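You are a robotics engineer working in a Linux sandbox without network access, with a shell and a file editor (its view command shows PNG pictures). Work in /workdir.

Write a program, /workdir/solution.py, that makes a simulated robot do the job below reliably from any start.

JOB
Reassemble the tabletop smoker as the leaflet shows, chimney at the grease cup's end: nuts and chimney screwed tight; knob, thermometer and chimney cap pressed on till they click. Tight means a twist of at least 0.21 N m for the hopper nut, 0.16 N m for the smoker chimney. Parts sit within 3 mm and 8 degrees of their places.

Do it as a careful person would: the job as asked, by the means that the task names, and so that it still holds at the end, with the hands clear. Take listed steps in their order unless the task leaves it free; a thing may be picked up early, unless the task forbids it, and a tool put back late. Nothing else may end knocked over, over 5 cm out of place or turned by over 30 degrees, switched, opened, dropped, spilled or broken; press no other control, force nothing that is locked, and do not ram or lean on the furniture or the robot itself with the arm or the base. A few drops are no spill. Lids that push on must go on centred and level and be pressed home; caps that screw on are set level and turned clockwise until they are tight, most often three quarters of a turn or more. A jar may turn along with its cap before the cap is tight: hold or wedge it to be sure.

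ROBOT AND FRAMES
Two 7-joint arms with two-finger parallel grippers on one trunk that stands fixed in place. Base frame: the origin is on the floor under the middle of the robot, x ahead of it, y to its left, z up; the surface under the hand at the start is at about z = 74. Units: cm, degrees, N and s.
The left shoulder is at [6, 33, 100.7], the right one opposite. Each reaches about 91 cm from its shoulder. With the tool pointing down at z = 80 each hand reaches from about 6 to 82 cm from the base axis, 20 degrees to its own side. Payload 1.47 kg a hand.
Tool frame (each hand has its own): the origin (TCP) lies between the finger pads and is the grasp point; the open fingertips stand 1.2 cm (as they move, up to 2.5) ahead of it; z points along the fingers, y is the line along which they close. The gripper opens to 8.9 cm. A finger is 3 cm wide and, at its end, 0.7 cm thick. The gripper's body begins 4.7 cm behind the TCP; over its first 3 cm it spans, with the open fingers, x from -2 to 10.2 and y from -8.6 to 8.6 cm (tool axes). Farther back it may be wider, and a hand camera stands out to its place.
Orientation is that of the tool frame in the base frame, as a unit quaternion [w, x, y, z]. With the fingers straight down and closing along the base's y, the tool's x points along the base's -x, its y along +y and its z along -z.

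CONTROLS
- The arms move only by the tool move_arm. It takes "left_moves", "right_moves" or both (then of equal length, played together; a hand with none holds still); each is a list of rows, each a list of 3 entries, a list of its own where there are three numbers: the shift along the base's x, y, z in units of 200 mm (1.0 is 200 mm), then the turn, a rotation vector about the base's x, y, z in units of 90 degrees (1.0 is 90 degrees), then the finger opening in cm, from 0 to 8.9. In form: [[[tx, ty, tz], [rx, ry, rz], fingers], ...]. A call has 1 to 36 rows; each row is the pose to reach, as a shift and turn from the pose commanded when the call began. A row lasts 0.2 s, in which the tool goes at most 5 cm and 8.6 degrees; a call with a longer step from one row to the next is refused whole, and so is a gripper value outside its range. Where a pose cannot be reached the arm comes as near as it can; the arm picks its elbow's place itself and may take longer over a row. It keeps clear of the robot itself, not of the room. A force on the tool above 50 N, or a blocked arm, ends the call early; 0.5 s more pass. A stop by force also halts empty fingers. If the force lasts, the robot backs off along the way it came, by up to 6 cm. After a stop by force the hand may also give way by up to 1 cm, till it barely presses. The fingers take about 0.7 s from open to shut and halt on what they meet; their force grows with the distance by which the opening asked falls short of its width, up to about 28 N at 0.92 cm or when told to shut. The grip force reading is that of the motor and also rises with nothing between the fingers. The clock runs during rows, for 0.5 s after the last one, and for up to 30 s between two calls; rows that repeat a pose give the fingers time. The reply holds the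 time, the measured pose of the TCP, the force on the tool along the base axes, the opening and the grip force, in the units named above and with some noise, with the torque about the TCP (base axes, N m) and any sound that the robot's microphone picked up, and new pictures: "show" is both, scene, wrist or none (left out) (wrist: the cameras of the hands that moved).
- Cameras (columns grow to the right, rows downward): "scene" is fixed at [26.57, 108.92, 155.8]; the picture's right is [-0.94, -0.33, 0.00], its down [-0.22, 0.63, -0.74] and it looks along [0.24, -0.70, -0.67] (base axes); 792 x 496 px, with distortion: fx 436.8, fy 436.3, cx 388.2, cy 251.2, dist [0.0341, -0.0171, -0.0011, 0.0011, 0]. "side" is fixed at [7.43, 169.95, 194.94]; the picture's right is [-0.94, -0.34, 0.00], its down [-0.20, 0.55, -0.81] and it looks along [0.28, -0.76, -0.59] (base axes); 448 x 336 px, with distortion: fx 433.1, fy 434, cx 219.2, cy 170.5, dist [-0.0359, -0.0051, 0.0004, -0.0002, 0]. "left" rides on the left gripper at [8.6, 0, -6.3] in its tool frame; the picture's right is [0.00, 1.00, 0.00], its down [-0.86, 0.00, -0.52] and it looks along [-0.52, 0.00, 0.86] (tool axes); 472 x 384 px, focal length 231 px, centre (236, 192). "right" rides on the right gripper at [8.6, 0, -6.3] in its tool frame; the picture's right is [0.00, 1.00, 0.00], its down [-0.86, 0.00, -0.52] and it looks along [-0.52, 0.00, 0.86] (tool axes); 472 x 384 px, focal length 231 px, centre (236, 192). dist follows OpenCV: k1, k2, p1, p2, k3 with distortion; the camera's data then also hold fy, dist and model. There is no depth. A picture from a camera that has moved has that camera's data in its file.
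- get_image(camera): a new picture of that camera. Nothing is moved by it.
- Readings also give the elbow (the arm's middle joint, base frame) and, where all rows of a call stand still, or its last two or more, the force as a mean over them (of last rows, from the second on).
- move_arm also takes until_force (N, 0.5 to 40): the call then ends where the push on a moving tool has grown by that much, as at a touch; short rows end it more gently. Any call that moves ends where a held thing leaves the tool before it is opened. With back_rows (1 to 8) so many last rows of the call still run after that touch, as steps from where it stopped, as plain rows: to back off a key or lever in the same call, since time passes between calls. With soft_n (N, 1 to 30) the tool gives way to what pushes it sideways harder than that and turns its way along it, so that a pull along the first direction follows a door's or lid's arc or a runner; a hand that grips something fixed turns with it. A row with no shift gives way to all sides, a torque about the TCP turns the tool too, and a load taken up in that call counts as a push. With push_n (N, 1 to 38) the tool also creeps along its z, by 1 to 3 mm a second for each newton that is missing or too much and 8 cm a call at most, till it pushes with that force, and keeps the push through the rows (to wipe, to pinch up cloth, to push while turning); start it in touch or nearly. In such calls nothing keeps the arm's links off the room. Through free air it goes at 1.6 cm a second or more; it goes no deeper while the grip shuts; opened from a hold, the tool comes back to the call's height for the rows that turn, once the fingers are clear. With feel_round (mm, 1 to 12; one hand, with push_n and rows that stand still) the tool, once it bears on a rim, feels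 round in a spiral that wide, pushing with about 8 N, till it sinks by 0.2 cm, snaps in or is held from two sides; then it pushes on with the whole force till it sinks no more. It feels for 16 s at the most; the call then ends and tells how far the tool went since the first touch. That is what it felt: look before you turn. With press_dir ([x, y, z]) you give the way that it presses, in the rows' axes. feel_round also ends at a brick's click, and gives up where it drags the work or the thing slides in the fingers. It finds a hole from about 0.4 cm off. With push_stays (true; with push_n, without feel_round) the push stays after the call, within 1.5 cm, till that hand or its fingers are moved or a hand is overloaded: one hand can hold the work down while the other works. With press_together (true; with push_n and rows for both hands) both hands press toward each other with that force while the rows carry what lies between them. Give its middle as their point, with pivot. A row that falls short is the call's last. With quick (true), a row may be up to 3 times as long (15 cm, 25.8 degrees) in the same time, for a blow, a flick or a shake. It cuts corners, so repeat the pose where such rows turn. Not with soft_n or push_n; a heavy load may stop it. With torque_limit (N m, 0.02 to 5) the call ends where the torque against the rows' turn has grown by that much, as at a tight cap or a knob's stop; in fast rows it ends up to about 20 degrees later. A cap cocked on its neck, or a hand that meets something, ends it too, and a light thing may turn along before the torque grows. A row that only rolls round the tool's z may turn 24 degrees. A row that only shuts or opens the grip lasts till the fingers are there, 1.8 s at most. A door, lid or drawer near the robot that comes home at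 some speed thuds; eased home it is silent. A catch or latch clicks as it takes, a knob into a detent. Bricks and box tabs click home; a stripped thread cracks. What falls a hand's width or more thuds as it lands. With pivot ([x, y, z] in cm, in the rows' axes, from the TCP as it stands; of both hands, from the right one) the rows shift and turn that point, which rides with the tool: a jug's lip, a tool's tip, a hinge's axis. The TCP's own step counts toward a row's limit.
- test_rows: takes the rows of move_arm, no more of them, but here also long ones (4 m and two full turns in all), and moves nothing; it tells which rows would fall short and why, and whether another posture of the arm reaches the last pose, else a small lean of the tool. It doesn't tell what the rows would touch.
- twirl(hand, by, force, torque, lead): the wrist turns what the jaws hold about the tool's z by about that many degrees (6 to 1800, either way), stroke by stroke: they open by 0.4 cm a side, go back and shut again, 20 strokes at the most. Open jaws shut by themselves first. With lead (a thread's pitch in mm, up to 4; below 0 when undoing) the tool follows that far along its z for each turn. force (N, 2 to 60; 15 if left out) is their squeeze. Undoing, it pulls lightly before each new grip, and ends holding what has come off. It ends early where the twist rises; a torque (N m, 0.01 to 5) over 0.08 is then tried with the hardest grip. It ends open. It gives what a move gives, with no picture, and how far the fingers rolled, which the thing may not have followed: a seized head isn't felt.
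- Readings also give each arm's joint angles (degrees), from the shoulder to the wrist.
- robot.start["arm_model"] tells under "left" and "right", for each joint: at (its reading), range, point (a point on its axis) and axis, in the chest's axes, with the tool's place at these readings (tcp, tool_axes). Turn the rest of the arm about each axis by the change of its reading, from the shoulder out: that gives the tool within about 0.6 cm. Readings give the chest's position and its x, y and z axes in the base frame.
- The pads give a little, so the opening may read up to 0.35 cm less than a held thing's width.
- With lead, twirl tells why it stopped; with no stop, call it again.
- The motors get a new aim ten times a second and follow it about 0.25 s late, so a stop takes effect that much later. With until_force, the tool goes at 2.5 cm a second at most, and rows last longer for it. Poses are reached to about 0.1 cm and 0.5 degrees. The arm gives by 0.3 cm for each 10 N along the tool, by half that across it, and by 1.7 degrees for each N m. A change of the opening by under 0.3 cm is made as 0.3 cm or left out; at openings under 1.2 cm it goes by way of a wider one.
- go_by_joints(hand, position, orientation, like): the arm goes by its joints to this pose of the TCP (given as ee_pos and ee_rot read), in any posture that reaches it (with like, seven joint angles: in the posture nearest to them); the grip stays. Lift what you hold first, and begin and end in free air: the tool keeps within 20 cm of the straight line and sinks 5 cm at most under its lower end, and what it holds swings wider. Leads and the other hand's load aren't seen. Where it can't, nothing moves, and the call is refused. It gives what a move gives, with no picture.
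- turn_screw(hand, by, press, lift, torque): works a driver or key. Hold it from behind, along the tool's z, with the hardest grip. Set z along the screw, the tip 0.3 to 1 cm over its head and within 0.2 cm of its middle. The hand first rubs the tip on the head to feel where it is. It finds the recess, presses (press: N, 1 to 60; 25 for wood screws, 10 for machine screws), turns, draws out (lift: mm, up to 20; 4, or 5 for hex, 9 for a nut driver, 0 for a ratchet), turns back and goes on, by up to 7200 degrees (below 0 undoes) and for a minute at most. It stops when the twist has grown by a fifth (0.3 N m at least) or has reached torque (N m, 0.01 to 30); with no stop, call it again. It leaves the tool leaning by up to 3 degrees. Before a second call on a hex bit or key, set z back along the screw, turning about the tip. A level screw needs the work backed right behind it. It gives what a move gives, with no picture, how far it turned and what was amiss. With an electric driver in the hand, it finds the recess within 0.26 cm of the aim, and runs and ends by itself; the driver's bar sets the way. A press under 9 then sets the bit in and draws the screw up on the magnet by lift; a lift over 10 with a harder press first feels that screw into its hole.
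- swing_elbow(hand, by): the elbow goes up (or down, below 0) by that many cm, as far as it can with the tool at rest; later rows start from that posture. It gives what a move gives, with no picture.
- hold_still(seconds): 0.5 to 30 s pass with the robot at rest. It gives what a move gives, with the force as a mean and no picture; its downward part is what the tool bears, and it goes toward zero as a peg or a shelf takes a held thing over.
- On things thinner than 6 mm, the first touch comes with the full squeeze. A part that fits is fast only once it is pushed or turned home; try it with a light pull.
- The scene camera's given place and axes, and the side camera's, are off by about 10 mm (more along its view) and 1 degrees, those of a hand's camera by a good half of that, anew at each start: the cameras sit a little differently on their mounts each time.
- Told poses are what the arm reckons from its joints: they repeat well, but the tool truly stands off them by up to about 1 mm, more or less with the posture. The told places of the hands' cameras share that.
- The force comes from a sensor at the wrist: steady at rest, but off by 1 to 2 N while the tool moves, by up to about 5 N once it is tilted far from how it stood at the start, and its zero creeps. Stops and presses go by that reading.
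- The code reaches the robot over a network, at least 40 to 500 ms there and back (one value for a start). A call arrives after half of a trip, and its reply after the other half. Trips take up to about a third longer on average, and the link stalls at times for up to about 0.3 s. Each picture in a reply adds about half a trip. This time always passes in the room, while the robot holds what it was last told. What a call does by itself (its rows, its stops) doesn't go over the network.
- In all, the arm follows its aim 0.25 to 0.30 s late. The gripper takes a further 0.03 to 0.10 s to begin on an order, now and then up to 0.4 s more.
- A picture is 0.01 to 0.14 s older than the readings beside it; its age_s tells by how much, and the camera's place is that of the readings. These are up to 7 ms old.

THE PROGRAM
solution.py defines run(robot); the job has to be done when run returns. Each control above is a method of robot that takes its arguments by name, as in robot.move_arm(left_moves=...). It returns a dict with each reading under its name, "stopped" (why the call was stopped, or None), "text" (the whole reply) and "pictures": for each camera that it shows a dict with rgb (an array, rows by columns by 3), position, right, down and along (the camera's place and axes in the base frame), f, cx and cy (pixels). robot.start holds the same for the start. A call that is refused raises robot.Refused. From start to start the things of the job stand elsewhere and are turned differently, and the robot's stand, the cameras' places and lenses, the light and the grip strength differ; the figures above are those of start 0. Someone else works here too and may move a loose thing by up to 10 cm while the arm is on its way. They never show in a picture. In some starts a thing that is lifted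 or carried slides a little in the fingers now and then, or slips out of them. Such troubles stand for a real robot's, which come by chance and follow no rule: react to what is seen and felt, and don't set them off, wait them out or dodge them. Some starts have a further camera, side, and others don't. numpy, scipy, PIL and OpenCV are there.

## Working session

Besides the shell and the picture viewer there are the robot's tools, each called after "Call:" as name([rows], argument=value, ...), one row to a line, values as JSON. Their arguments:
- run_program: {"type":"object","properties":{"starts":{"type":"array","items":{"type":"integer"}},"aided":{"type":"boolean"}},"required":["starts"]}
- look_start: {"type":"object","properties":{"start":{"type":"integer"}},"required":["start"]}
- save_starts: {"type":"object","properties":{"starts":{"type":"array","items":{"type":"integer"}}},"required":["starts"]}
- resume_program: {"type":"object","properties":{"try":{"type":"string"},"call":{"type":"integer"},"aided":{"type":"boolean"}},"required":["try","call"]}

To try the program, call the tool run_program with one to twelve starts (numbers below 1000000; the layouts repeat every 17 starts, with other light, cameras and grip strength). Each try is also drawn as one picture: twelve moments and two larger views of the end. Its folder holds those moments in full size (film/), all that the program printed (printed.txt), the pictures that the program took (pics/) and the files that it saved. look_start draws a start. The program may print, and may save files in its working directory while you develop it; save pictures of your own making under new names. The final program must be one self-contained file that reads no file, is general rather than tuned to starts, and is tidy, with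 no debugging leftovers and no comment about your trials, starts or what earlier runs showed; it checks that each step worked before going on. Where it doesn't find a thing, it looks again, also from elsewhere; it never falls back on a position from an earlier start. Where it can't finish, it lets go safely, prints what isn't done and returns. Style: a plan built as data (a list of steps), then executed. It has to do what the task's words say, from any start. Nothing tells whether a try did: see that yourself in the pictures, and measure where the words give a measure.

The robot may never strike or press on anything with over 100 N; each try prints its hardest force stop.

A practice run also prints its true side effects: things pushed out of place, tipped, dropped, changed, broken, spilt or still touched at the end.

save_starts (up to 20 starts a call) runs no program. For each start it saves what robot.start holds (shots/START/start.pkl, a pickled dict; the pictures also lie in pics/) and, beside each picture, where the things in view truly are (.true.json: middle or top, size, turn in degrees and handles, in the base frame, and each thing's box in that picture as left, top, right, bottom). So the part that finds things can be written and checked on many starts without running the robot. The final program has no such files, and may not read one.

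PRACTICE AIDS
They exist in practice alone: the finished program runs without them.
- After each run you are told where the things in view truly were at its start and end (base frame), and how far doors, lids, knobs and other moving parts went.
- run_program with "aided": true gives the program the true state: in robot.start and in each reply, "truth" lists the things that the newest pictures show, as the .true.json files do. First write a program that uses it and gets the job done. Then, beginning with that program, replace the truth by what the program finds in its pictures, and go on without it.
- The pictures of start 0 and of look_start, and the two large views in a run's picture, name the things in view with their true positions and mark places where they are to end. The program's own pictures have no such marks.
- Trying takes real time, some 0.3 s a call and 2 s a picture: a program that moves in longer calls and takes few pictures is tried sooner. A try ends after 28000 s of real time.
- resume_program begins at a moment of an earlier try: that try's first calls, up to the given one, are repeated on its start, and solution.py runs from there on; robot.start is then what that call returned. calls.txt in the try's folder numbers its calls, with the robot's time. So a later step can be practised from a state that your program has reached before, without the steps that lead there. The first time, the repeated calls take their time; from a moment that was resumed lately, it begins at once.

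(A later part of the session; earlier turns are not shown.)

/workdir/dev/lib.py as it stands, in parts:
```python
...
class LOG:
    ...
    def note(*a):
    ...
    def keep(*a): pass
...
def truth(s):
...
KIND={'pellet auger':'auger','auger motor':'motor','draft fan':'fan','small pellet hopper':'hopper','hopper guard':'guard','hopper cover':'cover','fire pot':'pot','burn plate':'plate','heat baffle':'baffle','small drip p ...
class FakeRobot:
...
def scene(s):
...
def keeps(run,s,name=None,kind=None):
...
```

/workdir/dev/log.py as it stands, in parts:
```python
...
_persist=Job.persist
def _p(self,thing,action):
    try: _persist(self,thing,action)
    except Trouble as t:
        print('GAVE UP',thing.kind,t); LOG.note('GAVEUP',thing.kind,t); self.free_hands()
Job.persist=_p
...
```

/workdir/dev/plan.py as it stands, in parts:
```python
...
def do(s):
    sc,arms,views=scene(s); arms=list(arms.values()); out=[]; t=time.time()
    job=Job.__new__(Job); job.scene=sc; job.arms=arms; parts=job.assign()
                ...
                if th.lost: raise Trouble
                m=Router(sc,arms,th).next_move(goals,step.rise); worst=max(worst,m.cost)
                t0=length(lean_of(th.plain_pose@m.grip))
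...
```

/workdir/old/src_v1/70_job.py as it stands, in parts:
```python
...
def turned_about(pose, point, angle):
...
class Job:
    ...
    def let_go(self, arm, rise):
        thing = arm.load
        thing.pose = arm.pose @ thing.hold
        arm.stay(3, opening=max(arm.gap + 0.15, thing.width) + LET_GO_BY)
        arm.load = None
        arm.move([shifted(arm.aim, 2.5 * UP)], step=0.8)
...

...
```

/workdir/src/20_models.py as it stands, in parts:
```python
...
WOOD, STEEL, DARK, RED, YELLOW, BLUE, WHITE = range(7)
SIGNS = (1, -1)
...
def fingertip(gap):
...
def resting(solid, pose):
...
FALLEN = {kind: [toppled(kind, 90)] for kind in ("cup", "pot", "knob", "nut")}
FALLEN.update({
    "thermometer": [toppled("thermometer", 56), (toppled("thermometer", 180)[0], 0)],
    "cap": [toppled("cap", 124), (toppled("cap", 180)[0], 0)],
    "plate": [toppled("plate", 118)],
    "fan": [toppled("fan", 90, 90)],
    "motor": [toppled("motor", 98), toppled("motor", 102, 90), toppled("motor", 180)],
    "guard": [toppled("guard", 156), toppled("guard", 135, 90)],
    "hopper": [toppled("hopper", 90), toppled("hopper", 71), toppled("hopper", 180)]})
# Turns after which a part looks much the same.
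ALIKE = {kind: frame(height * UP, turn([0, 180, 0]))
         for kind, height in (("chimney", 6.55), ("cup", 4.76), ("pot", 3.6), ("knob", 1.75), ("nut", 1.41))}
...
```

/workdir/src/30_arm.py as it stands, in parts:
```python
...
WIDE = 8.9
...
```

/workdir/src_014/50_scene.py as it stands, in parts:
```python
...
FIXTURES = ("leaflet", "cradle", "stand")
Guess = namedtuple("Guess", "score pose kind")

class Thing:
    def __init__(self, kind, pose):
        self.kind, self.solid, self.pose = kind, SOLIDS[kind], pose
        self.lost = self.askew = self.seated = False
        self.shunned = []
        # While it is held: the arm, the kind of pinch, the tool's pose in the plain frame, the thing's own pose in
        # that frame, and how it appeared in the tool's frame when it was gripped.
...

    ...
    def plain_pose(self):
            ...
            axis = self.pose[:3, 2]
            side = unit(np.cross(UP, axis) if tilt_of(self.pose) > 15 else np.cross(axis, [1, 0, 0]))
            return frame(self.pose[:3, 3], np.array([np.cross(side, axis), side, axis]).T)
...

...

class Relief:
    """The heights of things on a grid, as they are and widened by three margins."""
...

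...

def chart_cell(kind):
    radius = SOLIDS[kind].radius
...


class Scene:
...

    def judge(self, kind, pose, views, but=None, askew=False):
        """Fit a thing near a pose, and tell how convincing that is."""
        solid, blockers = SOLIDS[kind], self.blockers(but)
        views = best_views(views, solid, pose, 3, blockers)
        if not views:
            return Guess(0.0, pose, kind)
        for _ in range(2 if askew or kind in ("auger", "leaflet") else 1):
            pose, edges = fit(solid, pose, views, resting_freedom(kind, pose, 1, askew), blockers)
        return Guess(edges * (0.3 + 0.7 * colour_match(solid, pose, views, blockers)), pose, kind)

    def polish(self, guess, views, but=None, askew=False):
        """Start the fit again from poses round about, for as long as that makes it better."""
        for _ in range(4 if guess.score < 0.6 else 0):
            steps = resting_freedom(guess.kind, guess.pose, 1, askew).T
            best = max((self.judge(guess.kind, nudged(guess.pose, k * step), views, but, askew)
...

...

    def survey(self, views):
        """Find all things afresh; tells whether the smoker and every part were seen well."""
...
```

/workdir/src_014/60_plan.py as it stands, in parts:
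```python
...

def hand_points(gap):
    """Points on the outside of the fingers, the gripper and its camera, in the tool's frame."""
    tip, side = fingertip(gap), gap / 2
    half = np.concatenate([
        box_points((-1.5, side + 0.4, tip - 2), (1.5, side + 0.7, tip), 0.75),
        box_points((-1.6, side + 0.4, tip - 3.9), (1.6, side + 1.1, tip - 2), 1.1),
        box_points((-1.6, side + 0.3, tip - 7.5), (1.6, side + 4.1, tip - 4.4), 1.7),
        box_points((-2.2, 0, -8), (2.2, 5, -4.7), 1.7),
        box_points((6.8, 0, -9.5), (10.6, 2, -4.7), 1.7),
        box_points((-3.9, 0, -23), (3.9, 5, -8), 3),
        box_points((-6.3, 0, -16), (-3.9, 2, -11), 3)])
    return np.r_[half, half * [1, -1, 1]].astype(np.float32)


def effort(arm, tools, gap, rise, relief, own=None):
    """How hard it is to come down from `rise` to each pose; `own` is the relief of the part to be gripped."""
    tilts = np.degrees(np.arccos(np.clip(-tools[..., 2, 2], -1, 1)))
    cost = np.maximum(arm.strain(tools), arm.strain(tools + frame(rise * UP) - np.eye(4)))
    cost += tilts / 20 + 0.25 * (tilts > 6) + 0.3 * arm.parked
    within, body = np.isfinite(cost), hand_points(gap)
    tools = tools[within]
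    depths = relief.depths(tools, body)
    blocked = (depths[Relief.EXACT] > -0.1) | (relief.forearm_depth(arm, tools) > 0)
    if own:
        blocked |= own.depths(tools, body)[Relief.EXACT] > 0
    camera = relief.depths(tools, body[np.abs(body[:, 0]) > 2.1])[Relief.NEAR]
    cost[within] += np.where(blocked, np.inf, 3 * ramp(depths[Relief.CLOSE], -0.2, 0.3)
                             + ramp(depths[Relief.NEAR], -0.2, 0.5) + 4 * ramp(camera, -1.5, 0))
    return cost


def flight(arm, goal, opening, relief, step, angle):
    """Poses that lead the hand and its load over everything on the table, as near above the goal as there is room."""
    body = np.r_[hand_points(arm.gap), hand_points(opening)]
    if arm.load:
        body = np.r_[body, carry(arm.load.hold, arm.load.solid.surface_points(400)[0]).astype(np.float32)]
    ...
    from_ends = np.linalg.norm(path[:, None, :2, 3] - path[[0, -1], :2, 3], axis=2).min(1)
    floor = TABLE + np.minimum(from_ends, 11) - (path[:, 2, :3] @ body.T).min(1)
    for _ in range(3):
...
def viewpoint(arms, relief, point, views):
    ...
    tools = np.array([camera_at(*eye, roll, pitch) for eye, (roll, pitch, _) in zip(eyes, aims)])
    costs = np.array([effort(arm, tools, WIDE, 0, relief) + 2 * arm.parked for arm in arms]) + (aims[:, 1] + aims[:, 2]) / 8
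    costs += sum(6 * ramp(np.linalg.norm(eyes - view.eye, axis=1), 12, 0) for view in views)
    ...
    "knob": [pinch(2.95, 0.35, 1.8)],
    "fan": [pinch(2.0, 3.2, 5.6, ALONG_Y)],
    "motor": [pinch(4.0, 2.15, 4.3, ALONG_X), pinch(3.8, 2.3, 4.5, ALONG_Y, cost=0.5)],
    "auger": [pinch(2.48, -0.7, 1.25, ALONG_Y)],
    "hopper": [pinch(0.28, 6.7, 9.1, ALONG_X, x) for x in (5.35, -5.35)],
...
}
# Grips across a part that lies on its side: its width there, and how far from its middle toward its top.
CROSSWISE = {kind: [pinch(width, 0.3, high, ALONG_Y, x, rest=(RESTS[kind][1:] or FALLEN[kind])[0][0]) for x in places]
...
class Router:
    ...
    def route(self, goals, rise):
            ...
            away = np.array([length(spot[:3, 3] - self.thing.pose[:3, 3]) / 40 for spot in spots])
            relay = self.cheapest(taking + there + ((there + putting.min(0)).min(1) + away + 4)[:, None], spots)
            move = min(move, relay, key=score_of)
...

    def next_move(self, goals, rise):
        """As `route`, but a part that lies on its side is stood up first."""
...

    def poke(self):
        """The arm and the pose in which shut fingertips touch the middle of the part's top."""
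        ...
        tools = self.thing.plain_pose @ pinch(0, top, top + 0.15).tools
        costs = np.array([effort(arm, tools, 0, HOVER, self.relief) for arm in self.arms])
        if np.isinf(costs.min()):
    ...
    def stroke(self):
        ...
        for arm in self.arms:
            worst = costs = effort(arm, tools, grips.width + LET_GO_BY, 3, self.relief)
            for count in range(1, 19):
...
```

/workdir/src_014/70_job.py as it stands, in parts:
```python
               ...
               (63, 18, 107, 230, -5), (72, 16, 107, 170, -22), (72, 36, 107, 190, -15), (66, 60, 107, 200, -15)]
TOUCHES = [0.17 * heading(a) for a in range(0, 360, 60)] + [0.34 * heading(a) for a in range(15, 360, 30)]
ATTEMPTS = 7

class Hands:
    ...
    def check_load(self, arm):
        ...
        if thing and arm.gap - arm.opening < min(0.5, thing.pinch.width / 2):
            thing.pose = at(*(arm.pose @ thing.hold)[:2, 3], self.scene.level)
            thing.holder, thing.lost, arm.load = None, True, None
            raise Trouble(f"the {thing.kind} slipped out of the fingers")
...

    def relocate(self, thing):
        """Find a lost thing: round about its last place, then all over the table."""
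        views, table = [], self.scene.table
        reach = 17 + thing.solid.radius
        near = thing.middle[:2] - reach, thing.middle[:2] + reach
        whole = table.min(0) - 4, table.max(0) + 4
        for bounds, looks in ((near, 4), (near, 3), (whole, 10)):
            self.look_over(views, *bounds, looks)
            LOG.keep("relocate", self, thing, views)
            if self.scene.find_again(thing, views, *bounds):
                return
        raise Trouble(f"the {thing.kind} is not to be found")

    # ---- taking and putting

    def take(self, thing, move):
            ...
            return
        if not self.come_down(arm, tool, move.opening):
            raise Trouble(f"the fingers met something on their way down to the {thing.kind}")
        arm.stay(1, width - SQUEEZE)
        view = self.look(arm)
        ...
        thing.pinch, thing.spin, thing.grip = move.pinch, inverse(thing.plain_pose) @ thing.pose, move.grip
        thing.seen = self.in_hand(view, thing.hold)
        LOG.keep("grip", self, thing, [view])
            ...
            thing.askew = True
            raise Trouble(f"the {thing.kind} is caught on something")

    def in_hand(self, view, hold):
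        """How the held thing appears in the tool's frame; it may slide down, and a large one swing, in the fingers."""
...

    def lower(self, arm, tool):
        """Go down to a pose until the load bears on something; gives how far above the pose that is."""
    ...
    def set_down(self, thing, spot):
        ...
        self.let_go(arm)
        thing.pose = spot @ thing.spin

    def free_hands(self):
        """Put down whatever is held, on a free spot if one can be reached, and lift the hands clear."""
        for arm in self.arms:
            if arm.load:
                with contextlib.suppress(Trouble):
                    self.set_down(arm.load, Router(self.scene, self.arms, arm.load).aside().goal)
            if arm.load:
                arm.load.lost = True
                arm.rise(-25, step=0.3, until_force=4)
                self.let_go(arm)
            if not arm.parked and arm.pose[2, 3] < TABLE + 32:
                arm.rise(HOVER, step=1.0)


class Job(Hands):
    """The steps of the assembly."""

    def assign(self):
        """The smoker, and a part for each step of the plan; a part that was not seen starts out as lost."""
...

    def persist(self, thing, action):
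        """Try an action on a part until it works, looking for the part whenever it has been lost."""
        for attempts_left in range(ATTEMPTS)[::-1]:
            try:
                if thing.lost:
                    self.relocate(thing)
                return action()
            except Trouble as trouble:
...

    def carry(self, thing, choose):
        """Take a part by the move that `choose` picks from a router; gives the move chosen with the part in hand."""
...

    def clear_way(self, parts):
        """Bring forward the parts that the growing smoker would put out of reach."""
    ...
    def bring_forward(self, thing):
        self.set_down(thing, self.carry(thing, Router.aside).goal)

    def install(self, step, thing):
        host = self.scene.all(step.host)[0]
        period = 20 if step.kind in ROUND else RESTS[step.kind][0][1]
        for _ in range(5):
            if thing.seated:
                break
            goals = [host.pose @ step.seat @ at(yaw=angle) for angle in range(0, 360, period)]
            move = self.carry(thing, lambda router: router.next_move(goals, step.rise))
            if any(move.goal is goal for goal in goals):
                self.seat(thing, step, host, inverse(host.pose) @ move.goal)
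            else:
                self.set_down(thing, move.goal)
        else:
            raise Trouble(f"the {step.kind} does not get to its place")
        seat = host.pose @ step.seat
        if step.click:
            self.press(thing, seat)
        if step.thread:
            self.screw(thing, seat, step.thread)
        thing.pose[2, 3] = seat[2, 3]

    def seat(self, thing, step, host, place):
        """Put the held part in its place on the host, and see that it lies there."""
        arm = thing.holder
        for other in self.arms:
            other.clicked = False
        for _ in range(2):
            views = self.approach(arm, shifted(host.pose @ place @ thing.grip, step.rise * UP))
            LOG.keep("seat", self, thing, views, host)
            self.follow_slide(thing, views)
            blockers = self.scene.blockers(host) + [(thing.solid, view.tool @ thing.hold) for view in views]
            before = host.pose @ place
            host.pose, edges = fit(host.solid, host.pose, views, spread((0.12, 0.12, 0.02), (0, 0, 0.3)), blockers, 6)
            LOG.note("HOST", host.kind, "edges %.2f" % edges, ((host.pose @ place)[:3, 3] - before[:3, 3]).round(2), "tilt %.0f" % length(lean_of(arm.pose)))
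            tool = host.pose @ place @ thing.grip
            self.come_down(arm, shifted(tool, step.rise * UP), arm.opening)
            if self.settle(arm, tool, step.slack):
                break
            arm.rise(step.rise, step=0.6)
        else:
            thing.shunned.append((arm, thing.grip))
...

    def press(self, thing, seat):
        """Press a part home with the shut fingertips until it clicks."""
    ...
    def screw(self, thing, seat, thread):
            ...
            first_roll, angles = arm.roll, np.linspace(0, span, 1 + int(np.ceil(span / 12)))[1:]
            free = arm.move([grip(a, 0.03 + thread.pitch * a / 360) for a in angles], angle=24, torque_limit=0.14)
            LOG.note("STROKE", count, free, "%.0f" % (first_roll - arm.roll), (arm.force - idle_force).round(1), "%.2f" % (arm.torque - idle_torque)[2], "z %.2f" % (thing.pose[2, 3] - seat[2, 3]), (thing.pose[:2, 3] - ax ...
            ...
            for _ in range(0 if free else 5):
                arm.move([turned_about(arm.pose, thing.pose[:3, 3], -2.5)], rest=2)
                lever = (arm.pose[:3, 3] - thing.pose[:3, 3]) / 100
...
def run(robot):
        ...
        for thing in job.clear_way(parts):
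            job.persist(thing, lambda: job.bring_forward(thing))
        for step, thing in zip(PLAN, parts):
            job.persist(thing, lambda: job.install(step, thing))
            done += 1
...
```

```bash
cd /workdir && python - <<'E'
def sub(f,a,b):
    s=open(f).read(); assert s.count(a)==1,(f,a,s.count(a)); open(f,'w').write(s.replace(a,b))
def between(f,a,b,new):
    s=open(f).read(); i=s.index(a); j=s.index(b,i) if b else len(s); open(f,'w').write(s[:i]+new+s[j:])
f='src/20_models.py'
between(f,'FALLEN.update({','# Turns after','''FALLEN.update({
    "thermometer": [toppled("thermometer", 57), (toppled("thermometer", 180)[0], 0)],
    "cap": [toppled("cap", 126), (toppled("cap", 180)[0], 0)],
    "plate": [toppled("plate", 118)],
    "fan": [toppled("fan", 90, 90)],
    "motor": [toppled("motor", 97), toppled("motor", 104, 90), toppled("motor", 180)],
    "guard": [toppled("guard", 155)],
    "baffle": [toppled("baffle", 90), toppled("baffle", 90, 90)],
    "hopper": [toppled("hopper", 41, 90), toppled("hopper", 90)]})
''')
f='src/50_scene.py'
sub(f,'Guess = namedtuple("Guess", "score pose kind")','Guess = namedtuple("Guess", "score pose kind askew")')
sub(f,'''        self.lost = self.askew = self.seated = False
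        self.shunned = []
''','''        self.lost = self.fallen = self.askew = self.seated = False
        self.shunned, self.bound_for = [], None
''')
sub(f,'''            side = unit(np.cross(UP, axis) if tilt_of(self.pose) > 15 else''','''            side = unit(np.cross(UP, axis) if 15 < tilt_of(self.pose) < 165 else''')
sub(f,'''class Relief:''','''def pin_match(pose, views, blockers):
    """How well the pictures show the chimney's pin, which tells its ends apart."""
    pin, matches = np.linspace(7, 8.3, 8)[:, None] * UP, [np.zeros(2)]
    for view in views:
        hidden = SOLIDS["chimney"].hides(carry(inverse(pose), view.eye), pin, 0.7)
        steel = colour_classes(sample(view.tones(), view.pixels(carry(pose, pin))))[:, STEEL]
        matches.append(steel[view.shows(carry(pose, pin), blockers) & ~hidden])
    return np.concatenate(matches).mean()


def square_fan(pose, before):
    """A fan on its face looks the same in four ways; gives the one that is nearest to how it was before."""
    turns = [frame(2.78 * UP, turn([0, a, 0]) @ turn([0, 0, b])) @ at(z=-2.78) for a in range(0, 360, 90) for b in (0, 180)]
    corners = SOLIDS["fan"].vertices
    return min((pose @ way for way in turns), key=lambda way: length((carry(way, corners) - carry(before, corners))[corners[:, 2] < 1, :2]))


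class Relief:''')
between(f,'    def judge(','    def polish(','''    def judge(self, kind, pose, views, but=None, askew=False):
        """Fit a thing near a pose, and tell how convincing that is."""
        solid, blockers = SOLIDS[kind], self.blockers(but)
        views = best_views(views, solid, pose, 3, blockers)
        if not views:
            return Guess(0.0, pose, kind, askew)
        for _ in range(2 if askew or kind in ("auger", "leaflet") else 1):
            pose, edges = fit(solid, pose, views, resting_freedom(kind, pose, 1, askew), blockers)
        score = edges * (0.3 + 0.7 * colour_match(solid, pose, views, blockers))
        if kind == "chimney" and tilt_of(pose) > 60:
            score *= 0.7 + 0.45 * pin_match(pose, views, blockers)
        return Guess(score, pose, kind, askew)

''')
between(f,'    def polish(','    def survey(','''    def polish(self, guess, views, but=None):
        """Start the fit again from poses round about, for as long as that makes it better."""
        for _ in range(4 if guess.score < 0.6 else 0):
            steps = resting_freedom(guess.kind, guess.pose, 1, guess.askew).T
            best = max((self.judge(guess.kind, nudged(guess.pose, k * step), views, but, guess.askew)
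                        for step in steps for k in (3, -3)), key=score_of)
            if best.score < guess.score + 0.02:
                break
            guess = best
        return guess

    def search(self, kinds, views, low, high, but=None, fallen=False):
        """Look for things of these kinds where no other thing is; gives the best explanation, thing by thing."""
        charts, guesses = {}, []
        for kind in sorted(set(kinds)):
            solid, cell = SOLIDS[kind], chart_cell(kind)
            if cell not in charts:
                charts[cell] = chart = Chart(views, low, high, cell)
                chart.free = cv2.dilate(chart.inside(self.table).astype(np.uint8), np.ones((3, 3))) > 0
                for thing in self.standing(but):
                    if thing.kind != "cradle":
                        chart.free &= ~chart.inside(footprint(thing.solid, thing.pose))
            for rest, period in RESTS[kind] + FALLEN.get(kind, []) * fallen:
                found = charts[cell].candidates(solid, rest, period, charts[cell].free)
                poses = [pose for score, pose in found if score > 0.4 * found[0][0]]
                if kind in ALIKE and (fallen or period == 360):
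                    poses += [pose @ ALIKE[kind] for pose in poses]
                guesses += [self.judge(kind, pose, views, but) for pose in poses]
        wanted, result = list(kinds), []
        taken = [thing for thing in self.standing(but) if thing.kind not in ("cradle", "stand")]
        for guess in sorted(guesses, key=merit, reverse=True):
            thing = Thing(guess.kind, guess.pose)
            if guess.kind in wanted and guess.score > 0.15 and not any(t.covers(thing.middle) or thing.covers(t.middle) for t in taken):
                wanted.remove(guess.kind)
                taken.append(thing)
                result.append(self.polish(guess, views, but))
        return result

    def search_on_top(self, thing, views, low, high):
        """Look for a thing that has come to lie on or against other things."""
        chart, relief = Chart(views, low, high, chart_cell(thing.kind)), Relief(self.blockers(thing))
        support = relief.maps[Relief.CLOSE if thing.solid.radius < 3.5 else Relief.NEAR][relief.cells(chart.places())] - TABLE
        steps, counts = np.unique(np.round(support / 0.7), return_counts=True)
        found = []
        for step in steps[np.argsort(-counts)[:9]]:
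            where = (np.round(support / 0.7) == step) & chart.inside(self.table)
            for rest, period in RESTS[thing.kind] + FALLEN.get(thing.kind, []) if where.any() else ():
                found += chart.candidates(thing.solid, at(z=np.median(support[where])) @ rest, period, where)[:2]
        poses = [pose for _, pose in sorted(found, key=score_of)[-14:]]
        poses += [pose @ ALIKE[thing.kind] for pose in poses if thing.kind in ALIKE]
        guesses = [self.judge(thing.kind, pose, views, thing, True) for pose in poses]
        twins = [other.middle for other in self.standing(thing) if other.kind == thing.kind]
        guesses = [guess for guess in guesses if all(length(carry(guess.pose, thing.solid.middle) - twin) > 1.2 for twin in twins)]
        return [self.polish(guess, views, thing) for guess in sorted(guesses, key=merit)[-2:]]

    def in_seat(self, thing, views):
        """How convincingly the pictures show a part in the seat that it was bound for."""
        guess = self.judge(thing.kind, thing.bound_for, views, thing)
        found, wanted = (Thing(thing.kind, pose).plain_pose for pose in (guess.pose, thing.bound_for))
        LOG.note("CHECK", thing.kind, "%.2f" % guess.score, (found[:3, 3] - wanted[:3, 3]).round(2), turn_between(wanted, found).round(1))
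        return guess._replace(score=guess.score * close_to(found, wanted, 0.4 if thing.kind != "auger" else 1.0, 6))

    def find_again(self, thing, views, low, high, least):
        """Look for a thing within these bounds; tells whether it was seen with at least this merit."""
        found = self.search([thing.kind], views, low, high, thing, True)
        in_seat = thing.bound_for is not None and self.in_seat(thing, views)
        if in_seat:
            found.append(in_seat._replace(score=in_seat.score * 1.15))
        if max(map(merit, found), default=0) < 0.55:
            found += self.search_on_top(thing, views, low, high)
            if in_seat:
                found.append(self.polish(self.judge(thing.kind, thing.bound_for, views, thing, True), views, thing))
        LOG.note("FIND", thing.kind, [(round(g.score, 2), g.pose[:3, 3].round(1), round(tilt_of(g.pose)), g.askew) for g in found])
        best = max(found, key=merit, default=None)
        if not best or merit(best) < least:
            return False
        thing.seated = bool(in_seat) and best.pose is in_seat.pose
        thing.pose = square_fan(best.pose, thing.pose) if thing.kind == "fan" and tilt_of(best.pose) > 45 else best.pose
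        thing.askew, thing.lost, thing.fallen = best.askew, False, True
        return True

    def review(self, views, point, radius):
        """Look for the loose parts round a point that are no longer seen in their places."""
        for thing in self.standing():
            loose = not thing.seated and thing.kind not in FIXTURES + ("smoker",)
            if loose and length(thing.middle - point) < radius + thing.solid.radius:
                if self.judge(thing.kind, thing.pose, views, thing, thing.askew).score < 0.25:
                    reach = 8 + thing.solid.radius
                    self.find_again(thing, views, thing.middle[:2] - reach, thing.middle[:2] + reach, 0.45)

    def refine(self, thing, views):
        """Fit a thing anew in pictures from close by; tells whether it is there."""
        kind, blockers = thing.kind, self.blockers(thing)
        guess = self.polish(self.judge(kind, thing.pose, views, thing, thing.askew), views, thing)
        others = []
        if thing.solid.radius < 5.5 and not thing.askew:
            others = self.search([kind], views, thing.middle[:2] - 9, thing.middle[:2] + 9, thing, thing.fallen and guess.score < 0.4)
        if kind in ALIKE and (thing.fallen or tilt_of(thing.pose) > 60):
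            others.append(self.judge(kind, guess.pose @ ALIKE[kind], views, thing, thing.askew))
        LOG.note("OTHERS", [(round(g.score, 2), round(tilt_of(g.pose))) for g in others])
        guess = max([guess] + [other._replace(score=other.score - 0.06) for other in others], key=score_of)
        freedom = np.c_[resting_freedom(kind, guess.pose, 0.5, thing.askew), spread((0, 0, 0.04))]
        pose, _ = fit(thing.solid, guess.pose, views, freedom, blockers, 0)
        if kind == "auger" and not thing.askew:
            pose = between_ends(pose, views, blockers)
        LOG.note("REFINE", kind, "score %.2f" % guess.score, "moved", (pose[:3, 3] - thing.pose[:3, 3]).round(2), "at", carry(pose, thing.solid.middle).round(2), "tilt %.0f" % tilt_of(pose))
        if guess.score > 0.3:
            thing.pose = square_fan(pose, thing.pose) if kind == "fan" and tilt_of(pose) > 45 else pose
        return guess.score > 0.3

''')
sub(f,'''def chart_cell(kind):''','''def merit(guess):
    """A guess's score, less what its freedom to tilt or an unusual posture may have gained it by chance."""
    return guess.score - 0.08 * guess.askew - 0.03 * (guess.kind not in ("auger", "chimney") and tilt_of(guess.pose) > 30)


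def chart_cell(kind):''')

f='src/60_plan.py'
between(f,'def hand_points(','def flight(','''def hand_points(gap):
    """Points on the outside of the fingers, the gripper and its camera, in the tool's frame."""
    tip, side = fingertip(gap), gap / 2
    half = np.concatenate([
        box_points((-1.5, side + 0.4, tip - 2), (1.5, side + 0.7, tip), 0.75),
        box_points((-1.6, side + 0.4, tip - 3.9), (1.6, side + 1.1, tip - 2), 1.1),
        box_points((-1.6, side + 0.3, tip - 7.5), (1.6, side + 4.1, tip - 4.4), 1.7),
        box_points((-2.2, 0, -8), (2.2, 5, -4.7), 1.7),
        box_points((6.8, 0, -9.5), (10.6, 2, -4.7), 1.7),
        box_points((-3.9, 0, -23), (3.9, 5, -8), 3),
        box_points((-5.7, 0, -12), (-3.9, 2.2, -8.1), 2),
        box_points((-6.3, 0, -16), (-3.9, 2, -12.2), 3)])
    return np.r_[half, half * [1, -1, 1]].astype(np.float32)


def effort(arm, tools, width, slack, rise, relief, own=None):
    """How hard it is to come down from `rise` to each pose, with the fingers wider by `slack`, and to close them to
    `width`; `own` is the relief of the part to be gripped."""
    tilts = np.degrees(np.arccos(np.clip(-tools[..., 2, 2], -1, 1)))
    cost = np.maximum(arm.strain(tools), arm.strain(tools + frame(rise * UP) - np.eye(4)))
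    cost += tilts / 20 + 0.25 * (tilts > 6) + 0.3 * arm.parked
    within, body, tip = np.isfinite(cost), hand_points(width + slack), fingertip(width)
    tools = tools[within]
    pad = box_points((-1.5, width / 2 + 0.1, tip), (1.5, width / 2 + 0.6, tip), 0.5)
    depths = relief.depths(tools, np.r_[body, pad, pad * [1, -1, 1]].astype(np.float32))
    blocked = (depths[Relief.EXACT] > -0.1) | (relief.forearm_depth(arm, tools) > 0)
    if own:
        blocked |= own.depths(tools, body)[Relief.EXACT] > 0
    camera = relief.depths(tools, body[np.abs(body[:, 0]) > 2.1])[Relief.NEAR]
    cost[within] += np.where(blocked, np.inf, 3 * ramp(depths[Relief.CLOSE], -0.2, 0.3)
                             + ramp(depths[Relief.NEAR], -0.2, 0.5) + 4 * ramp(camera, -1.5, 0))
    return cost


''')
sub(f,'np.minimum(from_ends, 11)','np.minimum(from_ends, 2.5 if arm.load else 11)')
sub(f,'effort(arm, tools, WIDE, 0, relief)','effort(arm, tools, WIDE, 0, 0, relief)')
sub(f,'''    "fan": [pinch(2.0, 3.2, 5.6, ALONG_Y)],''','''    "fan": [pinch(2.0, 3.2, 5.6, ALONG_Y), pinch(5.55, 3.2, 5.6, ALONG_X, cost=1.5)],''')
sub(f,'''    "auger": [pinch(2.48, -0.7, 1.25, ALONG_Y)],''','''    "auger": [pinch(2.48, low, 1.25, ALONG_Y, x, cost=abs(x) / 3 + low + 0.7) for x in (0, -1.1, 1.1, -2.2, 2.2) for low in (-0.7, -0.3)],''')
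between(f,'# Grips across a part that lies','    def poke(','''# The flanks by which a fallen part can be held at any angle: their distance, the stretch of height that they span,
# the ways of closing on them, half their breadth, and how far they lie off the part's middle.
Flanks = namedtuple("Flanks", "width low high yaws breadth aside", defaults=(ALL_ROUND, 0.0, 0.0))
FLANKS = {
    "knob": [Flanks(2.95, 0.1, 1.5)],
    "fan": [Flanks(5.55, 0.6, 5.0, ALONG_X, 0.8)],
    "motor": [Flanks(4.62, 0.1, 1.7, ALONG_X, 2.0), Flanks(5.02, 0.1, 1.7, ALONG_Y, 1.8)],
    "nut": [Flanks(2.9, 0.4, 1.4)],
    "guard": [Flanks(7.45, 0.0, 0.3, ALONG_Y, 2.5)],
    "cup": [Flanks(4.35, 0.5, 4.5)],
    "pot": [Flanks(5.58, 0.3, 3.4)],
    "plate": [Flanks(4.86, 0.0, 0.32)],
    "baffle": [Flanks(4.0, 5.1, 6.2, ALONG_X, 0.1)] + [Flanks(0.2, 0.4, 4.0, ALONG_Y, 5.5, k * 4.86) for k in SIGNS],
    "thermometer": [Flanks(4.2, 2.8, 3.6)],
    "chimney": [Flanks(3.6, 1.0, 6.3)],
    "cap": [Flanks(5.22, 0.0, 0.12), Flanks(1.97, 1.4, 2.3)],
}


def swivel(flanks, pose):
    """Tool poses, at any angle about the closing axis, that come from above to the flanks of a part at this pose."""
    width, low, high, yaws, breadth, aside = flanks
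    centre = np.array([0, aside, (low + high) / 2])
    marks = np.mgrid[-breadth:breadth + 0.01:0.2, 0:1, low:high + 0.01:0.1].reshape(3, -1).T - centre * UP
    tips = np.array([[x, 0, z] for x in np.arange(-2, 2.1, 0.5) for z in np.r_[-4:-1.5, -1.2:1.3:0.4]])
    tools, costs = [], []
    for pitch in range(-180, 180, 10):
        axes = tool_axes(0, pitch)
        spots = marks @ axes - tips[:, None]
        held = ((np.abs(spots[..., 0]) < 1.3) & (spots[..., 2] < -0.2) & (spots[..., 2] > -3.4)).sum(1)
        share = np.minimum(held / min(len(marks), 20 + 50 * breadth), 1)
        for yaw in yaws:
            first = frame(centre) @ at(yaw=yaw) @ frame([0, 0, 0], axes)
            if (pose @ first)[2, 2] < -0.4 and abs((pose @ first)[2, 1]) < 0.33:
                tools += [first @ frame(tip - fingertip(width) * UP) for tip in tips[share > 0.55]]
                costs += list(4 * (1 - share[share > 0.55]) + np.linalg.norm(tips[share > 0.55], axis=1) / 4)
    return Pinch(width, centre, np.array(tools).reshape(-1, 4, 4), np.array(costs))


class Router:
    """Chooses the arm and the grip for a part, and a place on the table to change them."""

    def __init__(self, scene, arms, thing):
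        self.scene, self.arms, self.thing = scene, arms, thing
        self.relief, self.lying = Relief(scene.blockers(thing)), tilt_of(thing.plain_pose) > 70
        swivels = [swivel(flanks, thing.plain_pose) for flanks in FLANKS.get(thing.kind, []) if self.lying and not thing.holder]
        self.hands = list(itertools.product(arms, GRIPS[thing.kind] + swivels))
        if thing.holder:
            self.hands.append((thing.holder, thing.pinch._replace(tools=thing.grip[None], costs=np.zeros(1))))
        self.columns = [(arm, grips, tool) for arm, grips in self.hands for tool in grips.tools]
        self.slacks = np.full(len(self.columns), OPEN_BY)

    def efforts(self, poses, slack, rise, own=None):
        """One row for each pose of the part, one column for each arm and grip."""
        return np.concatenate([effort(arm, np.array(poses)[:, None] @ grips.tools, grips.width, slack, rise, self.relief, own)
                               for arm, grips in self.hands], 1)

    def taking(self):
        """For each column what it costs to get the part into the hand; the fingers open less where room is short."""
        thing = self.thing
        if thing.holder:
            return np.r_[np.full(len(self.columns) - 1, np.inf), 0]
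        own = Relief([(thing.solid, thing.pose)])
        wide, narrow = (self.efforts([thing.plain_pose], slack, HOVER, own)[0] for slack in (OPEN_BY, LET_GO_BY))
        self.slacks = np.where(wide < narrow + 2, OPEN_BY, LET_GO_BY)
        costs = np.minimum(wide, narrow + 2) + np.concatenate([grips.costs for _, grips in self.hands])
        tools = np.concatenate([grips.tools for _, grips in self.hands])
        for failed in thing.shunned:
            apart = np.linalg.norm((tools - failed)[:, :3] * [3, 3, 3, 1], axis=(1, 2))
            costs += 4 * ramp(apart, 3, 0)
        return costs

    def cheapest(self, costs, goals):
        row, column = np.unravel_index(costs.argmin(), costs.shape)
        return self.move(costs[row, column], column, goals[row])

    def move(self, cost, column, goal):
        arm, grips, tool = self.columns[column]
        return Move(cost, arm, grips, tool, grips.width + self.slacks[column], goal)

    def spots(self, rest):
        """Free places on the table for the part, in this way of resting."""
        radius = np.linalg.norm(carry(rest, self.thing.solid.vertices)[:, :2], axis=1).max()
        free = (self.relief.maps[Relief.EXACT] <= TABLE).reshape(self.relief.size).astype(np.uint8)
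        corners = (self.scene.table - WORKSPACE[0]) / Relief.CELL
        free &= cv2.fillPoly(np.zeros_like(free), [corners[:, ::-1].astype(np.int32)], 1)
        room = cv2.distanceTransform(free, cv2.DIST_L2, 5)[::8, ::8] * Relief.CELL - radius
        cells = np.argwhere(room > min(1.5, room.max() - 0.1))
        places = WORKSPACE[0] + 8 * Relief.CELL * cells
        reach = np.array([np.linalg.norm(places - arm.shoulder[:2], axis=1) for arm in self.arms])
        order = np.argsort(np.abs(reach - 48).min(0) / 4 + reach.max(0) / 6 - np.minimum(room[tuple(cells.T)], 7))
        chosen = []
        for place in places[order]:
            if len(chosen) < 14 and all(length(place - other) > 7 for other in chosen):
                chosen.append(place)
        return np.array([at(*place, self.scene.level, yaw) @ rest for place in chosen
                         for yaw in range(0, 360, 20 if self.thing.kind != "hood" else 30)])

    def distances(self, spots):
        return np.linalg.norm(spots[:, :2, 3] - self.thing.pose[:2, 3], axis=1) / 40

    def righting(self):
        """The move that turns a fallen part upright, or else on its side, and puts it on a free spot."""
        solid, taking, options = self.thing.solid, self.taking(), []
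        pitches = np.arange(-60, 61, 10)
        puts = np.array([frame([0, 0, 0], tool_axes(0, pitch)) for pitch in pitches])
        columns = np.flatnonzero(np.isfinite(taking))
        if not len(columns):
            return Move(np.inf, *[None] * 5)
        poses = puts[:, None] @ np.linalg.inv([self.columns[k][2] for k in columns])
        lowest = (poses[..., 2, :3] @ solid.vertices.T).min(-1) + poses[..., 2, 3]
        room = (puts[:, 2, :3] @ hand_points(self.columns[columns[0]][1].width).T).min(1)[:, None] - lowest
        tilts = np.degrees(np.arccos(np.clip(poses[..., 2, 2], -1, 1)))
        steady = tilts < 0.75 * tipping_angle(solid)
        costs = taking[columns] + np.where(steady, 2 * (tilts > 3) + tilts / 10, 12 + np.abs(tilts - 89) / 4)
        costs += np.where(room > 0.2, 2 * ramp(room, 0.6, 0.2) + np.abs(pitches[:, None]) / 20, np.inf)
        for k, n in zip(*np.unravel_index(np.argsort(costs, None)[:12], costs.shape)):
            arm, grips, tool = self.columns[columns[n]]
            spots = self.spots(resting(solid, at(yaw=180 - bearing(poses[k, n, :3, 2])) @ poses[k, n]))
            total = costs[k, n] + self.distances(spots) + effort(arm, spots @ tool, grips.width, OPEN_BY, HOVER, self.relief)
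            if not steady[k, n]:
                again = np.array([frame(spot[:3, 3] * [1, 1, 0] + (TABLE + 4) * UP, tool_axes(bearing(-spot[:3, 2]), 55)) for spot in spots])
                total += np.min([effort(other, again, grips.width, OPEN_BY, HOVER, self.relief) for other in self.arms], 0)
            options.append(self.move(total.min(), columns[n], spots[total.argmin()]))
        return min(options, key=score_of)

    def aside(self):
        """The move that puts the part on a free spot within easy reach."""
        if self.lying:
            return self.righting()
        spots = self.spots(RESTS[self.thing.kind][0][0])
        return self.cheapest(self.taking() + self.efforts(spots, OPEN_BY, HOVER), spots)

    def route(self, goals, rise):
        """The move to one of the goals, or else to a spot on the table from which they are reached."""
        if self.lying:
            return self.righting()
        taking, putting = self.taking(), self.efforts(goals, LET_GO_BY, rise)
        move = self.cheapest(taking + putting, goals)
        if move.cost > 6:
            spots = self.spots(RESTS[self.thing.kind][0][0])
            there = self.efforts(spots, OPEN_BY, HOVER)
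            onward = (there + putting.min(0) + np.concatenate([grips.costs for _, grips in self.hands])).min(1)
            move = min(move, self.cheapest(taking + there + (onward + self.distances(spots) + 4)[:, None], spots), key=score_of)
        return move

''')
sub(f,'effort(arm, tools, 0, HOVER, self.relief)','effort(arm, tools, 0, 0, HOVER, self.relief)')
sub(f,'effort(arm, tools, grips.width + LET_GO_BY, 3, self.relief)','effort(arm, tools, grips.width, LET_GO_BY, 3, self.relief)')
E
```

```text
(no output)
```

```bash
cd /workdir && cat > tools/ed.py <<'E'
def sub(f,a,b):
    f='/workdir/src/'+f; s=open(f).read(); assert s.count(a)==1,(f,a,s.count(a)); open(f,'w').write(s.replace(a,b))
def between(f,a,b,new):
    f='/workdir/src/'+f; s=open(f).read(); assert s.count(a)==1,(f,a,s.count(a)); i=s.index(a); j=s.index(b,i) if b else len(s); open(f,'w').write(s[:i]+new+s[j:])
E
python - <<'E'
from tools.ed import *
f='60_plan.py'
sub(f,"ALONG_Y, 2.5)]","ALONG_Y, 1.2)]")
sub(f,"np.minimum(wide, narrow + 2) + np.concatenate([grips.costs for _, grips in self.hands])","np.minimum(wide, narrow + 2)")
sub(f,"        self.slacks = np.full(len(self.columns), OPEN_BY)\n","        self.slacks = np.full(len(self.columns), OPEN_BY)\n        self.costs = np.concatenate([grips.costs for _, grips in self.hands])\n")
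sub(f,"self.thing.solid, self.taking(), []","self.thing.solid, self.taking() + self.costs, []")
sub(f,"self.efforts(goals, LET_GO_BY, rise)\n","self.efforts(goals, LET_GO_BY, rise) + self.costs\n")
sub(f,"(there + putting.min(0) + np.concatenate([grips.costs for _, grips in self.hands])).min(1)","(there + putting.min(0)).min(1)")
f='70_job.py'
between(f,"TOUCHES = ","ATTEMPTS",'''TOUCHES = [0.18 * heading(a) for a in range(0, 360, 90)] + [0.35 * heading(a) for a in range(45, 405, 45)]
SLIDES = np.arange(0, 1.6, 0.3)
''')
sub(f,'''            thing.pose = at(*(arm.pose @ thing.hold)[:2, 3], self.scene.level)
''','''            thing.pose = arm.pose @ thing.hold
            thing.pose[2, 3] = self.scene.level
''')
between(f,"    def relocate(","    # ---- taking and putting",'''    def relocate(self, thing):
        """Find a lost thing: round about its last place, then all over the table."""
        views, table, last = [], self.scene.table, thing.middle
        close, near = ((last[:2] - reach, last[:2] + reach) for reach in thing.solid.radius + np.array([9, 20]))
        whole = table.min(0) - 4, table.max(0) + 4
        for bounds, looks, least in ((close, 3, 0.46), (near, 4, 0.37), (whole, 10, 0.37), (near, 3, 0.26)):
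            self.look_over(views, *bounds, looks)
            LOG.keep("relocate", self, thing, views)
            if bounds is close:
                self.scene.review(views, last, 6 + thing.solid.radius)
            if self.scene.find_again(thing, views, *bounds, least):
                return
        raise Trouble(f"the {thing.kind} is not to be found")

''')
sub(f,'''        if not self.come_down(arm, tool, move.opening):
            raise Trouble(f"the fingers met something on their way down to the {thing.kind}")
        arm.stay(1, width - SQUEEZE)''','''        thing.shunned.append(move.grip)
        if not self.come_down(arm, tool, move.opening):
            raise Trouble(f"the fingers met something on their way down to the {thing.kind}")
        arm.stay(1, width - SQUEEZE)''')
sub(f,"thing.seen = self.in_hand(view, thing.hold)","thing.seen, thing.slid = self.in_hand(view, thing.hold)[0], False")
sub(f,'''            raise Trouble(f"the {thing.kind} is caught on something")
''','''            raise Trouble(f"the {thing.kind} is caught on something")
        thing.shunned.pop()
''')
between(f,"    def in_hand(","    def lower(",'''    def in_hand(self, view, hold, slide=0.0):
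        """The held thing's pose in the tool's frame, fitted from that much lower, and how well the picture shows it.
        A large thing may also swing in the fingers."""
        thing, pose, closing = view.arm.load, shifted(view.tool @ hold, -slide * UP), view.tool[:3, 1]
        level = unit(np.cross(closing, UP))
        swing = (5, 6, 0.3) if thing.kind == "hood" else (0, 3 * (thing.solid.radius > 4.5), 0)
        lever = pose[:3, 3] - carry(pose @ inverse(thing.spin), thing.pinch.centre)
        freedom = spread((0.06, 0.03, 0.1), swing, np.array([level, closing, np.cross(level, closing)]).T, lever)
        for _ in range(2):
            pose, edges = fit(thing.solid, pose, [view], freedom, self.scene.blockers())
        return inverse(view.tool) @ pose, edges

    def follow_slide(self, thing, views):
        """Allow for a slide or a swing in the fingers, where the pictures clearly show one."""
        fits = [[self.in_hand(view, thing.seen, slide) for slide in SLIDES] for view in views]
        gains = np.array([[edges - row[0][1] for _, edges in row] for row in fits])
        best = (np.maximum(gains[-1], gains.sum(0)) - 0.1 * (SLIDES > 0) - 0.03 * SLIDES).argmax()
        changes = [row[best][0] @ inverse(thing.seen) for row in fits]
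        centre = carry(inverse(thing.grip), thing.pinch.centre)
        shift, swing = carry(changes[-1], centre) - centre, min((turn_vector(change[:3, :3]) for change in changes), key=length)
        LOG.note("SLIDE", thing.kind, best, shift.round(2), swing.round(1), "%.2f" % fits[-1][0][1], gains.round(2).tolist() if gains.max() > 0.05 else "")
        slid = length(shift) > 0.25
        change = frame(centre + shift * slid, turn(swing * (length(swing) > 2))) @ frame(-centre)
        thing.grip, thing.seen, thing.slid = thing.grip @ inverse(change), change @ thing.seen, thing.slid or slid

''')
sub(f,'''        thing.pose = spot @ thing.spin

''','''        thing.pose = spot @ thing.spin if not 3 < tilt_of(spot) < 70 else at(*spot[:2, 3], self.scene.level, yaw_of(spot))
        thing.fallen |= tilt_of(spot) > 3

''')
between(f,"    def free_hands(","class Job(",'''    def free_hands(self):
        """Put down whatever is held, on a free spot if one can be reached, and lift the hands clear."""
        for arm in self.arms:
            move = arm.load and Router(self.scene, self.arms, arm.load).aside()
            if move and np.isfinite(move.cost):
                with contextlib.suppress(Trouble):
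                    self.set_down(arm.load, move.goal)
            if arm.load:
                arm.load.lost = True
                arm.rise(-25, step=0.3, until_force=4)
                self.let_go(arm)
            if arm.gap > arm.opening + 0.3:
                arm.stay(2, arm.gap + LET_GO_BY)
            if not arm.parked and arm.pose[2, 3] < TABLE + 32:
                arm.rise(HOVER, step=1.0)


''')
sub(f,'''                if thing.lost:
                    self.relocate(thing)
                return action()''','''                return action()''')
sub(f,'''"""Try an action on a part until it works, looking for the part whenever it has been lost."""''','''"""Try an action until it works."""''')
between(f,"    def carry(","    def clear_way(",'''    def deliver(self, thing, choose):
        """Move a part as `choose` picks it from a router, until it is in the hand with a move that can be made."""
        for _ in range(5):
            if thing.lost:
                self.relocate(thing)
            if thing.seated:
                return None
            move = choose(Router(self.scene, self.arms, thing))
            if np.isinf(move.cost):
                self.make_room(thing)
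            elif thing.holder:
                return move
            else:
                self.take(thing, move)
        raise Trouble(f"no arm gets a hold of the {thing.kind}")

    def make_room(self, thing):
        """Move a loose part that keeps the fingers from this one; if there is none, have another look at it."""
        if thing.holder:
            raise Trouble(f"the {thing.kind} cannot be taken on with this grip")
        loose = [other for other in self.scene.standing(thing) if other.kind in GRIPS and not other.seated]
        for other in sorted(loose, key=lambda other: length(other.middle - thing.middle) - other.solid.radius)[:3]:
            without = Scene()
            without.things = self.scene.standing(other)
            if np.isfinite(Router(without, self.arms, thing).taking().min()) and np.isfinite(Router(self.scene, self.arms, other).aside().cost):
                if np.isinf(Router(self.scene, self.arms, thing).taking().min()):
                    return self.bring_forward(other)
        thing.lost = True

''')
sub(f,"self.set_down(thing, self.carry(thing, Router.aside).goal)","self.set_down(thing, self.deliver(thing, Router.aside).goal)")
between(f,"    def install(","    def press(",'''    def install(self, step, thing):
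        host = self.scene.all(step.host)[0]
        period = 20 if step.kind in ROUND else RESTS[step.kind][0][1]
        for _ in range(6):
            goals = [host.pose @ step.seat @ at(yaw=angle) for angle in range(0, 360, period)]
            move = self.deliver(thing, lambda router: router.route(goals, step.rise))
            if move is None:
                break
            if any(move.goal is goal for goal in goals):
                self.seat(thing, step, host, inverse(host.pose) @ move.goal)
            else:
                self.set_down(thing, move.goal)
        else:
            raise Trouble(f"the {step.kind} does not get to its place")
        seat = host.pose @ step.seat
        if step.click:
            self.press(thing, seat)
        if step.thread:
            self.screw(thing, seat, step.thread)
        thing.pose[2, 3] = seat[2, 3]

    def seat(self, thing, step, host, place):
        """Put the held part in its place on the host, and see that it lies there."""
        arm, fastened = thing.holder, step.click or step.thread
        thing.bound_for = None if fastened else host.pose @ place @ thing.spin
        for other in self.arms:
            other.clicked = False
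        for _ in range(2):
            views = self.approach(arm, shifted(host.pose @ place @ thing.grip, step.rise * UP))
            LOG.keep("seat", self, thing, views, host)
            self.follow_slide(thing, views)
            blockers = self.scene.blockers(host) + [(thing.solid, view.tool @ thing.hold) for view in views]
            before = host.pose @ place
            host.pose, edges = fit(host.solid, host.pose, views, spread((0.12, 0.12, 0.02), (0, 0, 0.3)), blockers, 6)
            LOG.note("HOST", host.kind, "edges %.2f" % edges, ((host.pose @ place)[:3, 3] - before[:3, 3]).round(2), "tilt %.0f" % length(lean_of(arm.pose)))
            self.come_down(arm, shifted(host.pose @ place @ thing.grip, step.rise * UP), arm.opening)
            if self.settle(thing, host.pose @ place, step.slack):
                break
            arm.rise(step.rise, step=0.6)
        else:
            thing.shunned.append(thing.grip)
            raise Trouble(f"the {thing.kind} does not go into its place")
        self.let_go(arm)
        if fastened:
            thing.seated = True
        else:
            thing.pose = thing.bound_for = host.pose @ place @ thing.spin
            self.inspect(thing, arm)

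    def settle(self, thing, seat, slack):
        """Lower the load to its seat and feel for the way in where it bears on a rim; tells whether it went in."""
        arm = thing.holder

        def short():
            return (arm.pose @ inverse(thing.grip))[2, 3] - seat[2, 3]

        def is_in():
            return short() < slack + 0.25 * thing.slid

        def touch(offset):
            tool = shifted(seat @ thing.grip, offset)
            arm.move([shifted(arm.aim, 0.3 * UP), shifted(tool, (short() + 0.3) * UP)], rest=1)
            self.lower(arm, tool)
            LOG.note("TOUCH", offset[:2].round(2), "%.2f" % short())
            return is_in()

        def look_again():
            view = self.look(arm)
            LOG.keep("touch", self, thing, [view])
            self.follow_slide(thing, [view])

        def touch_about():
            any(map(touch, TOUCHES))

        def feel_round():
            if not touch(0 * UP):
                arm.stay(2, push_n=8, feel_round=3.5, press_dir=[0, 0, -1])
                self.check_load(arm)

        self.lower(arm, seat @ thing.grip)
        LOG.note("SEAT", thing.kind, "short %.2f" % short(), arm.force)
        for search in (look_again, *((feel_round, touch_about) if thing.kind in ROUND else (touch_about, feel_round))):
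            if not is_in():
                search()
                LOG.note("SEARCH", thing.kind, search.__name__, "short %.2f" % short(), ((arm.pose @ inverse(thing.grip))[:2, 3] - seat[:2, 3]).round(2))
        return is_in()

    def inspect(self, thing, arm):
        """Look whether a part that has been let go lies in its seat; if that is not plain, it counts as lost."""
        views = self.approach(arm, shifted(arm.pose, (HOVER - 2.5) * UP))
        LOG.keep("check", self, thing, views)
        guess = self.scene.in_seat(thing, views)
        thing.seated, thing.lost = guess.score > 0.38, guess.score <= 0.38
        if thing.seated:
            thing.pose = guess.pose

''')
sub(f,"arm.move([grip(a, 0.03 + thread.pitch * a / 360) for a in angles], angle=24, torque_limit=0.14)","arm.move([grip(a, 0.03 + thread.pitch * a / 360) for a in angles], angle=24, quick=True, torque_limit=0.14)")
sub(f,"arm.move([turned_about(arm.pose, thing.pose[:3, 3], -2.5)], rest=2)","arm.move([turned_about(arm.aim, thing.pose[:3, 3], -2.5)], rest=2)")
sub(f,"def persist(self, thing, action):","def persist(self, action):")
sub(f,"job.persist(thing, lambda: job.bring","job.persist(lambda: job.bring")
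sub(f,"job.persist(thing, lambda: job.install","job.persist(lambda: job.install")
f='50_scene.py'
sub(f,"self.lost = self.fallen = self.askew = self.seated = False","self.lost = self.fallen = self.askew = self.seated = self.slid = False")
E
python - <<'E'
s=open('/workdir/dev/log.py').read()
s=s.replace('''def _p(self,thing,action):
    try: _persist(self,thing,action)
    except Trouble as t:
        print('GAVE UP',thing.kind,t); LOG.note('GAVEUP',thing.kind,t); self.free_hands()''','''def _p(self,action):
    try: _persist(self,action)
    except Trouble as t:
        print('GAVE UP',t); LOG.note('GAVEUP',t); self.free_hands()''')
open('/workdir/dev/log.py','w').write(s)
s=open('/workdir/dev/plan.py').read()
s=s.replace("m=Router(sc,arms,th).next_move(goals,step.rise); worst=max(worst,m.cost)","m=Router(sc,arms,th).route(goals,step.rise); worst=max(worst,m.cost)\n                if np.isinf(m.cost): raise Trouble").replace("next_move","route").replace("sc,arms,views=scene(s); arms=list(arms.values())","sc,arms=plan_scene(s)")
open('/workdir/dev/plan.py','w').write(s)
s=open('/workdir/dev/lib.py').read()
s+='''
def plan_scene(s):
    import os
    rb=FakeRobot(pickle.load(open(f'/workdir/shots/{s%17}/start.pkl','rb'))); arms=[Arm(rb,h) for h in('left','right')]
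    th,tb,lv,M=pickle.load(open(f'/workdir/dev/scene{s}.pkl','rb')); sc=Scene(); sc.things=[Thing(*t) for t in th]; sc.table=tb
    return sc,arms
'''
open('/workdir/dev/lib.py','w').write(s)
E
cat > dev/t.py <<'E'
from dev.lib import *
import sys
for s in map(int,sys.argv[1:]):
    K=keeps('014',s,'survey')[0]; sc=Scene(); LOG.notes=[]; t=time.time(); ok=sc.survey(K.views)
    scores=[x for n in LOG.notes if n[0]=='FOUND' for x in n[1]]
    errs=[]
    for o in truth(s):
        k=KIND[o['name']]; ts=sc.all(k)
        if not ts: errs.append((k,'none')); continue
        th=min(ts,key=lambda t:length(t.middle[:2]-o['centre'][:2])); e=th.middle[:2]-o['centre'][:2]
        if length(e)>.3: errs.append((k,e.round(1).tolist()))
    ch=sc.all('chimney')[0]
    print(s,s%17,ok,'%.0fs'%(time.time()-t),errs,[x for x in scores if x[1]<.38],'pin %.2f'%pin_match(ch.pose,K.views,sc.blockers(ch)),flush=True)
    pickle.dump(([(t.kind,t.pose) for t in sc.things],sc.table,sc.level,{}),open(f'/workdir/dev/scene{s}.pkl','wb'))
E
export OMP_NUM_THREADS=1; (python -m dev.t 34 36 37 39 40 41 > /tmp/a.txt 2>&1 & python -m dev.t 42 45 46 47 49 50 > /tmp/b.txt 2>&1; wait); cat /tmp/a.txt /tmp/b.txt
```

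```text
34 0 True 20s [('auger', [0.4, -0.3])] [] pin 0.89
36 2 True 17s [('auger', [-0.5, 0.1])] [] pin 0.87
37 3 True 16s [] [] pin 0.89
39 5 True 21s [] [('stand', 0.36)] pin 0.60
40 6 False 23s [('auger', [65.0, 21.0])] [('auger', 0.26)] pin 0.89
41 7 False 22s [('auger', [-0.4, 2.1])] [('knob', 0.37), ('auger', 0.18)] pin 0.88
42 8 True 20s [] [('cup', 0.37), ('pot', 0.37)] pin 0.89
45 11 True 18s [('auger', [-0.2, -0.4])] [] pin 0.87
46 12 True 18s [('auger', [0.2, 0.5])] [] pin 0.92
47 13 True 18s [('auger', [0.4, -0.1])] [] pin 0.89
49 15 True 17s [('fan', [-15.4, 21.2])] [('fan', 0.31)] pin 0.86
50 16 False 18s [('auger', [-1.1, 2.8])] [('auger', 0.23)] pin 0.89
```

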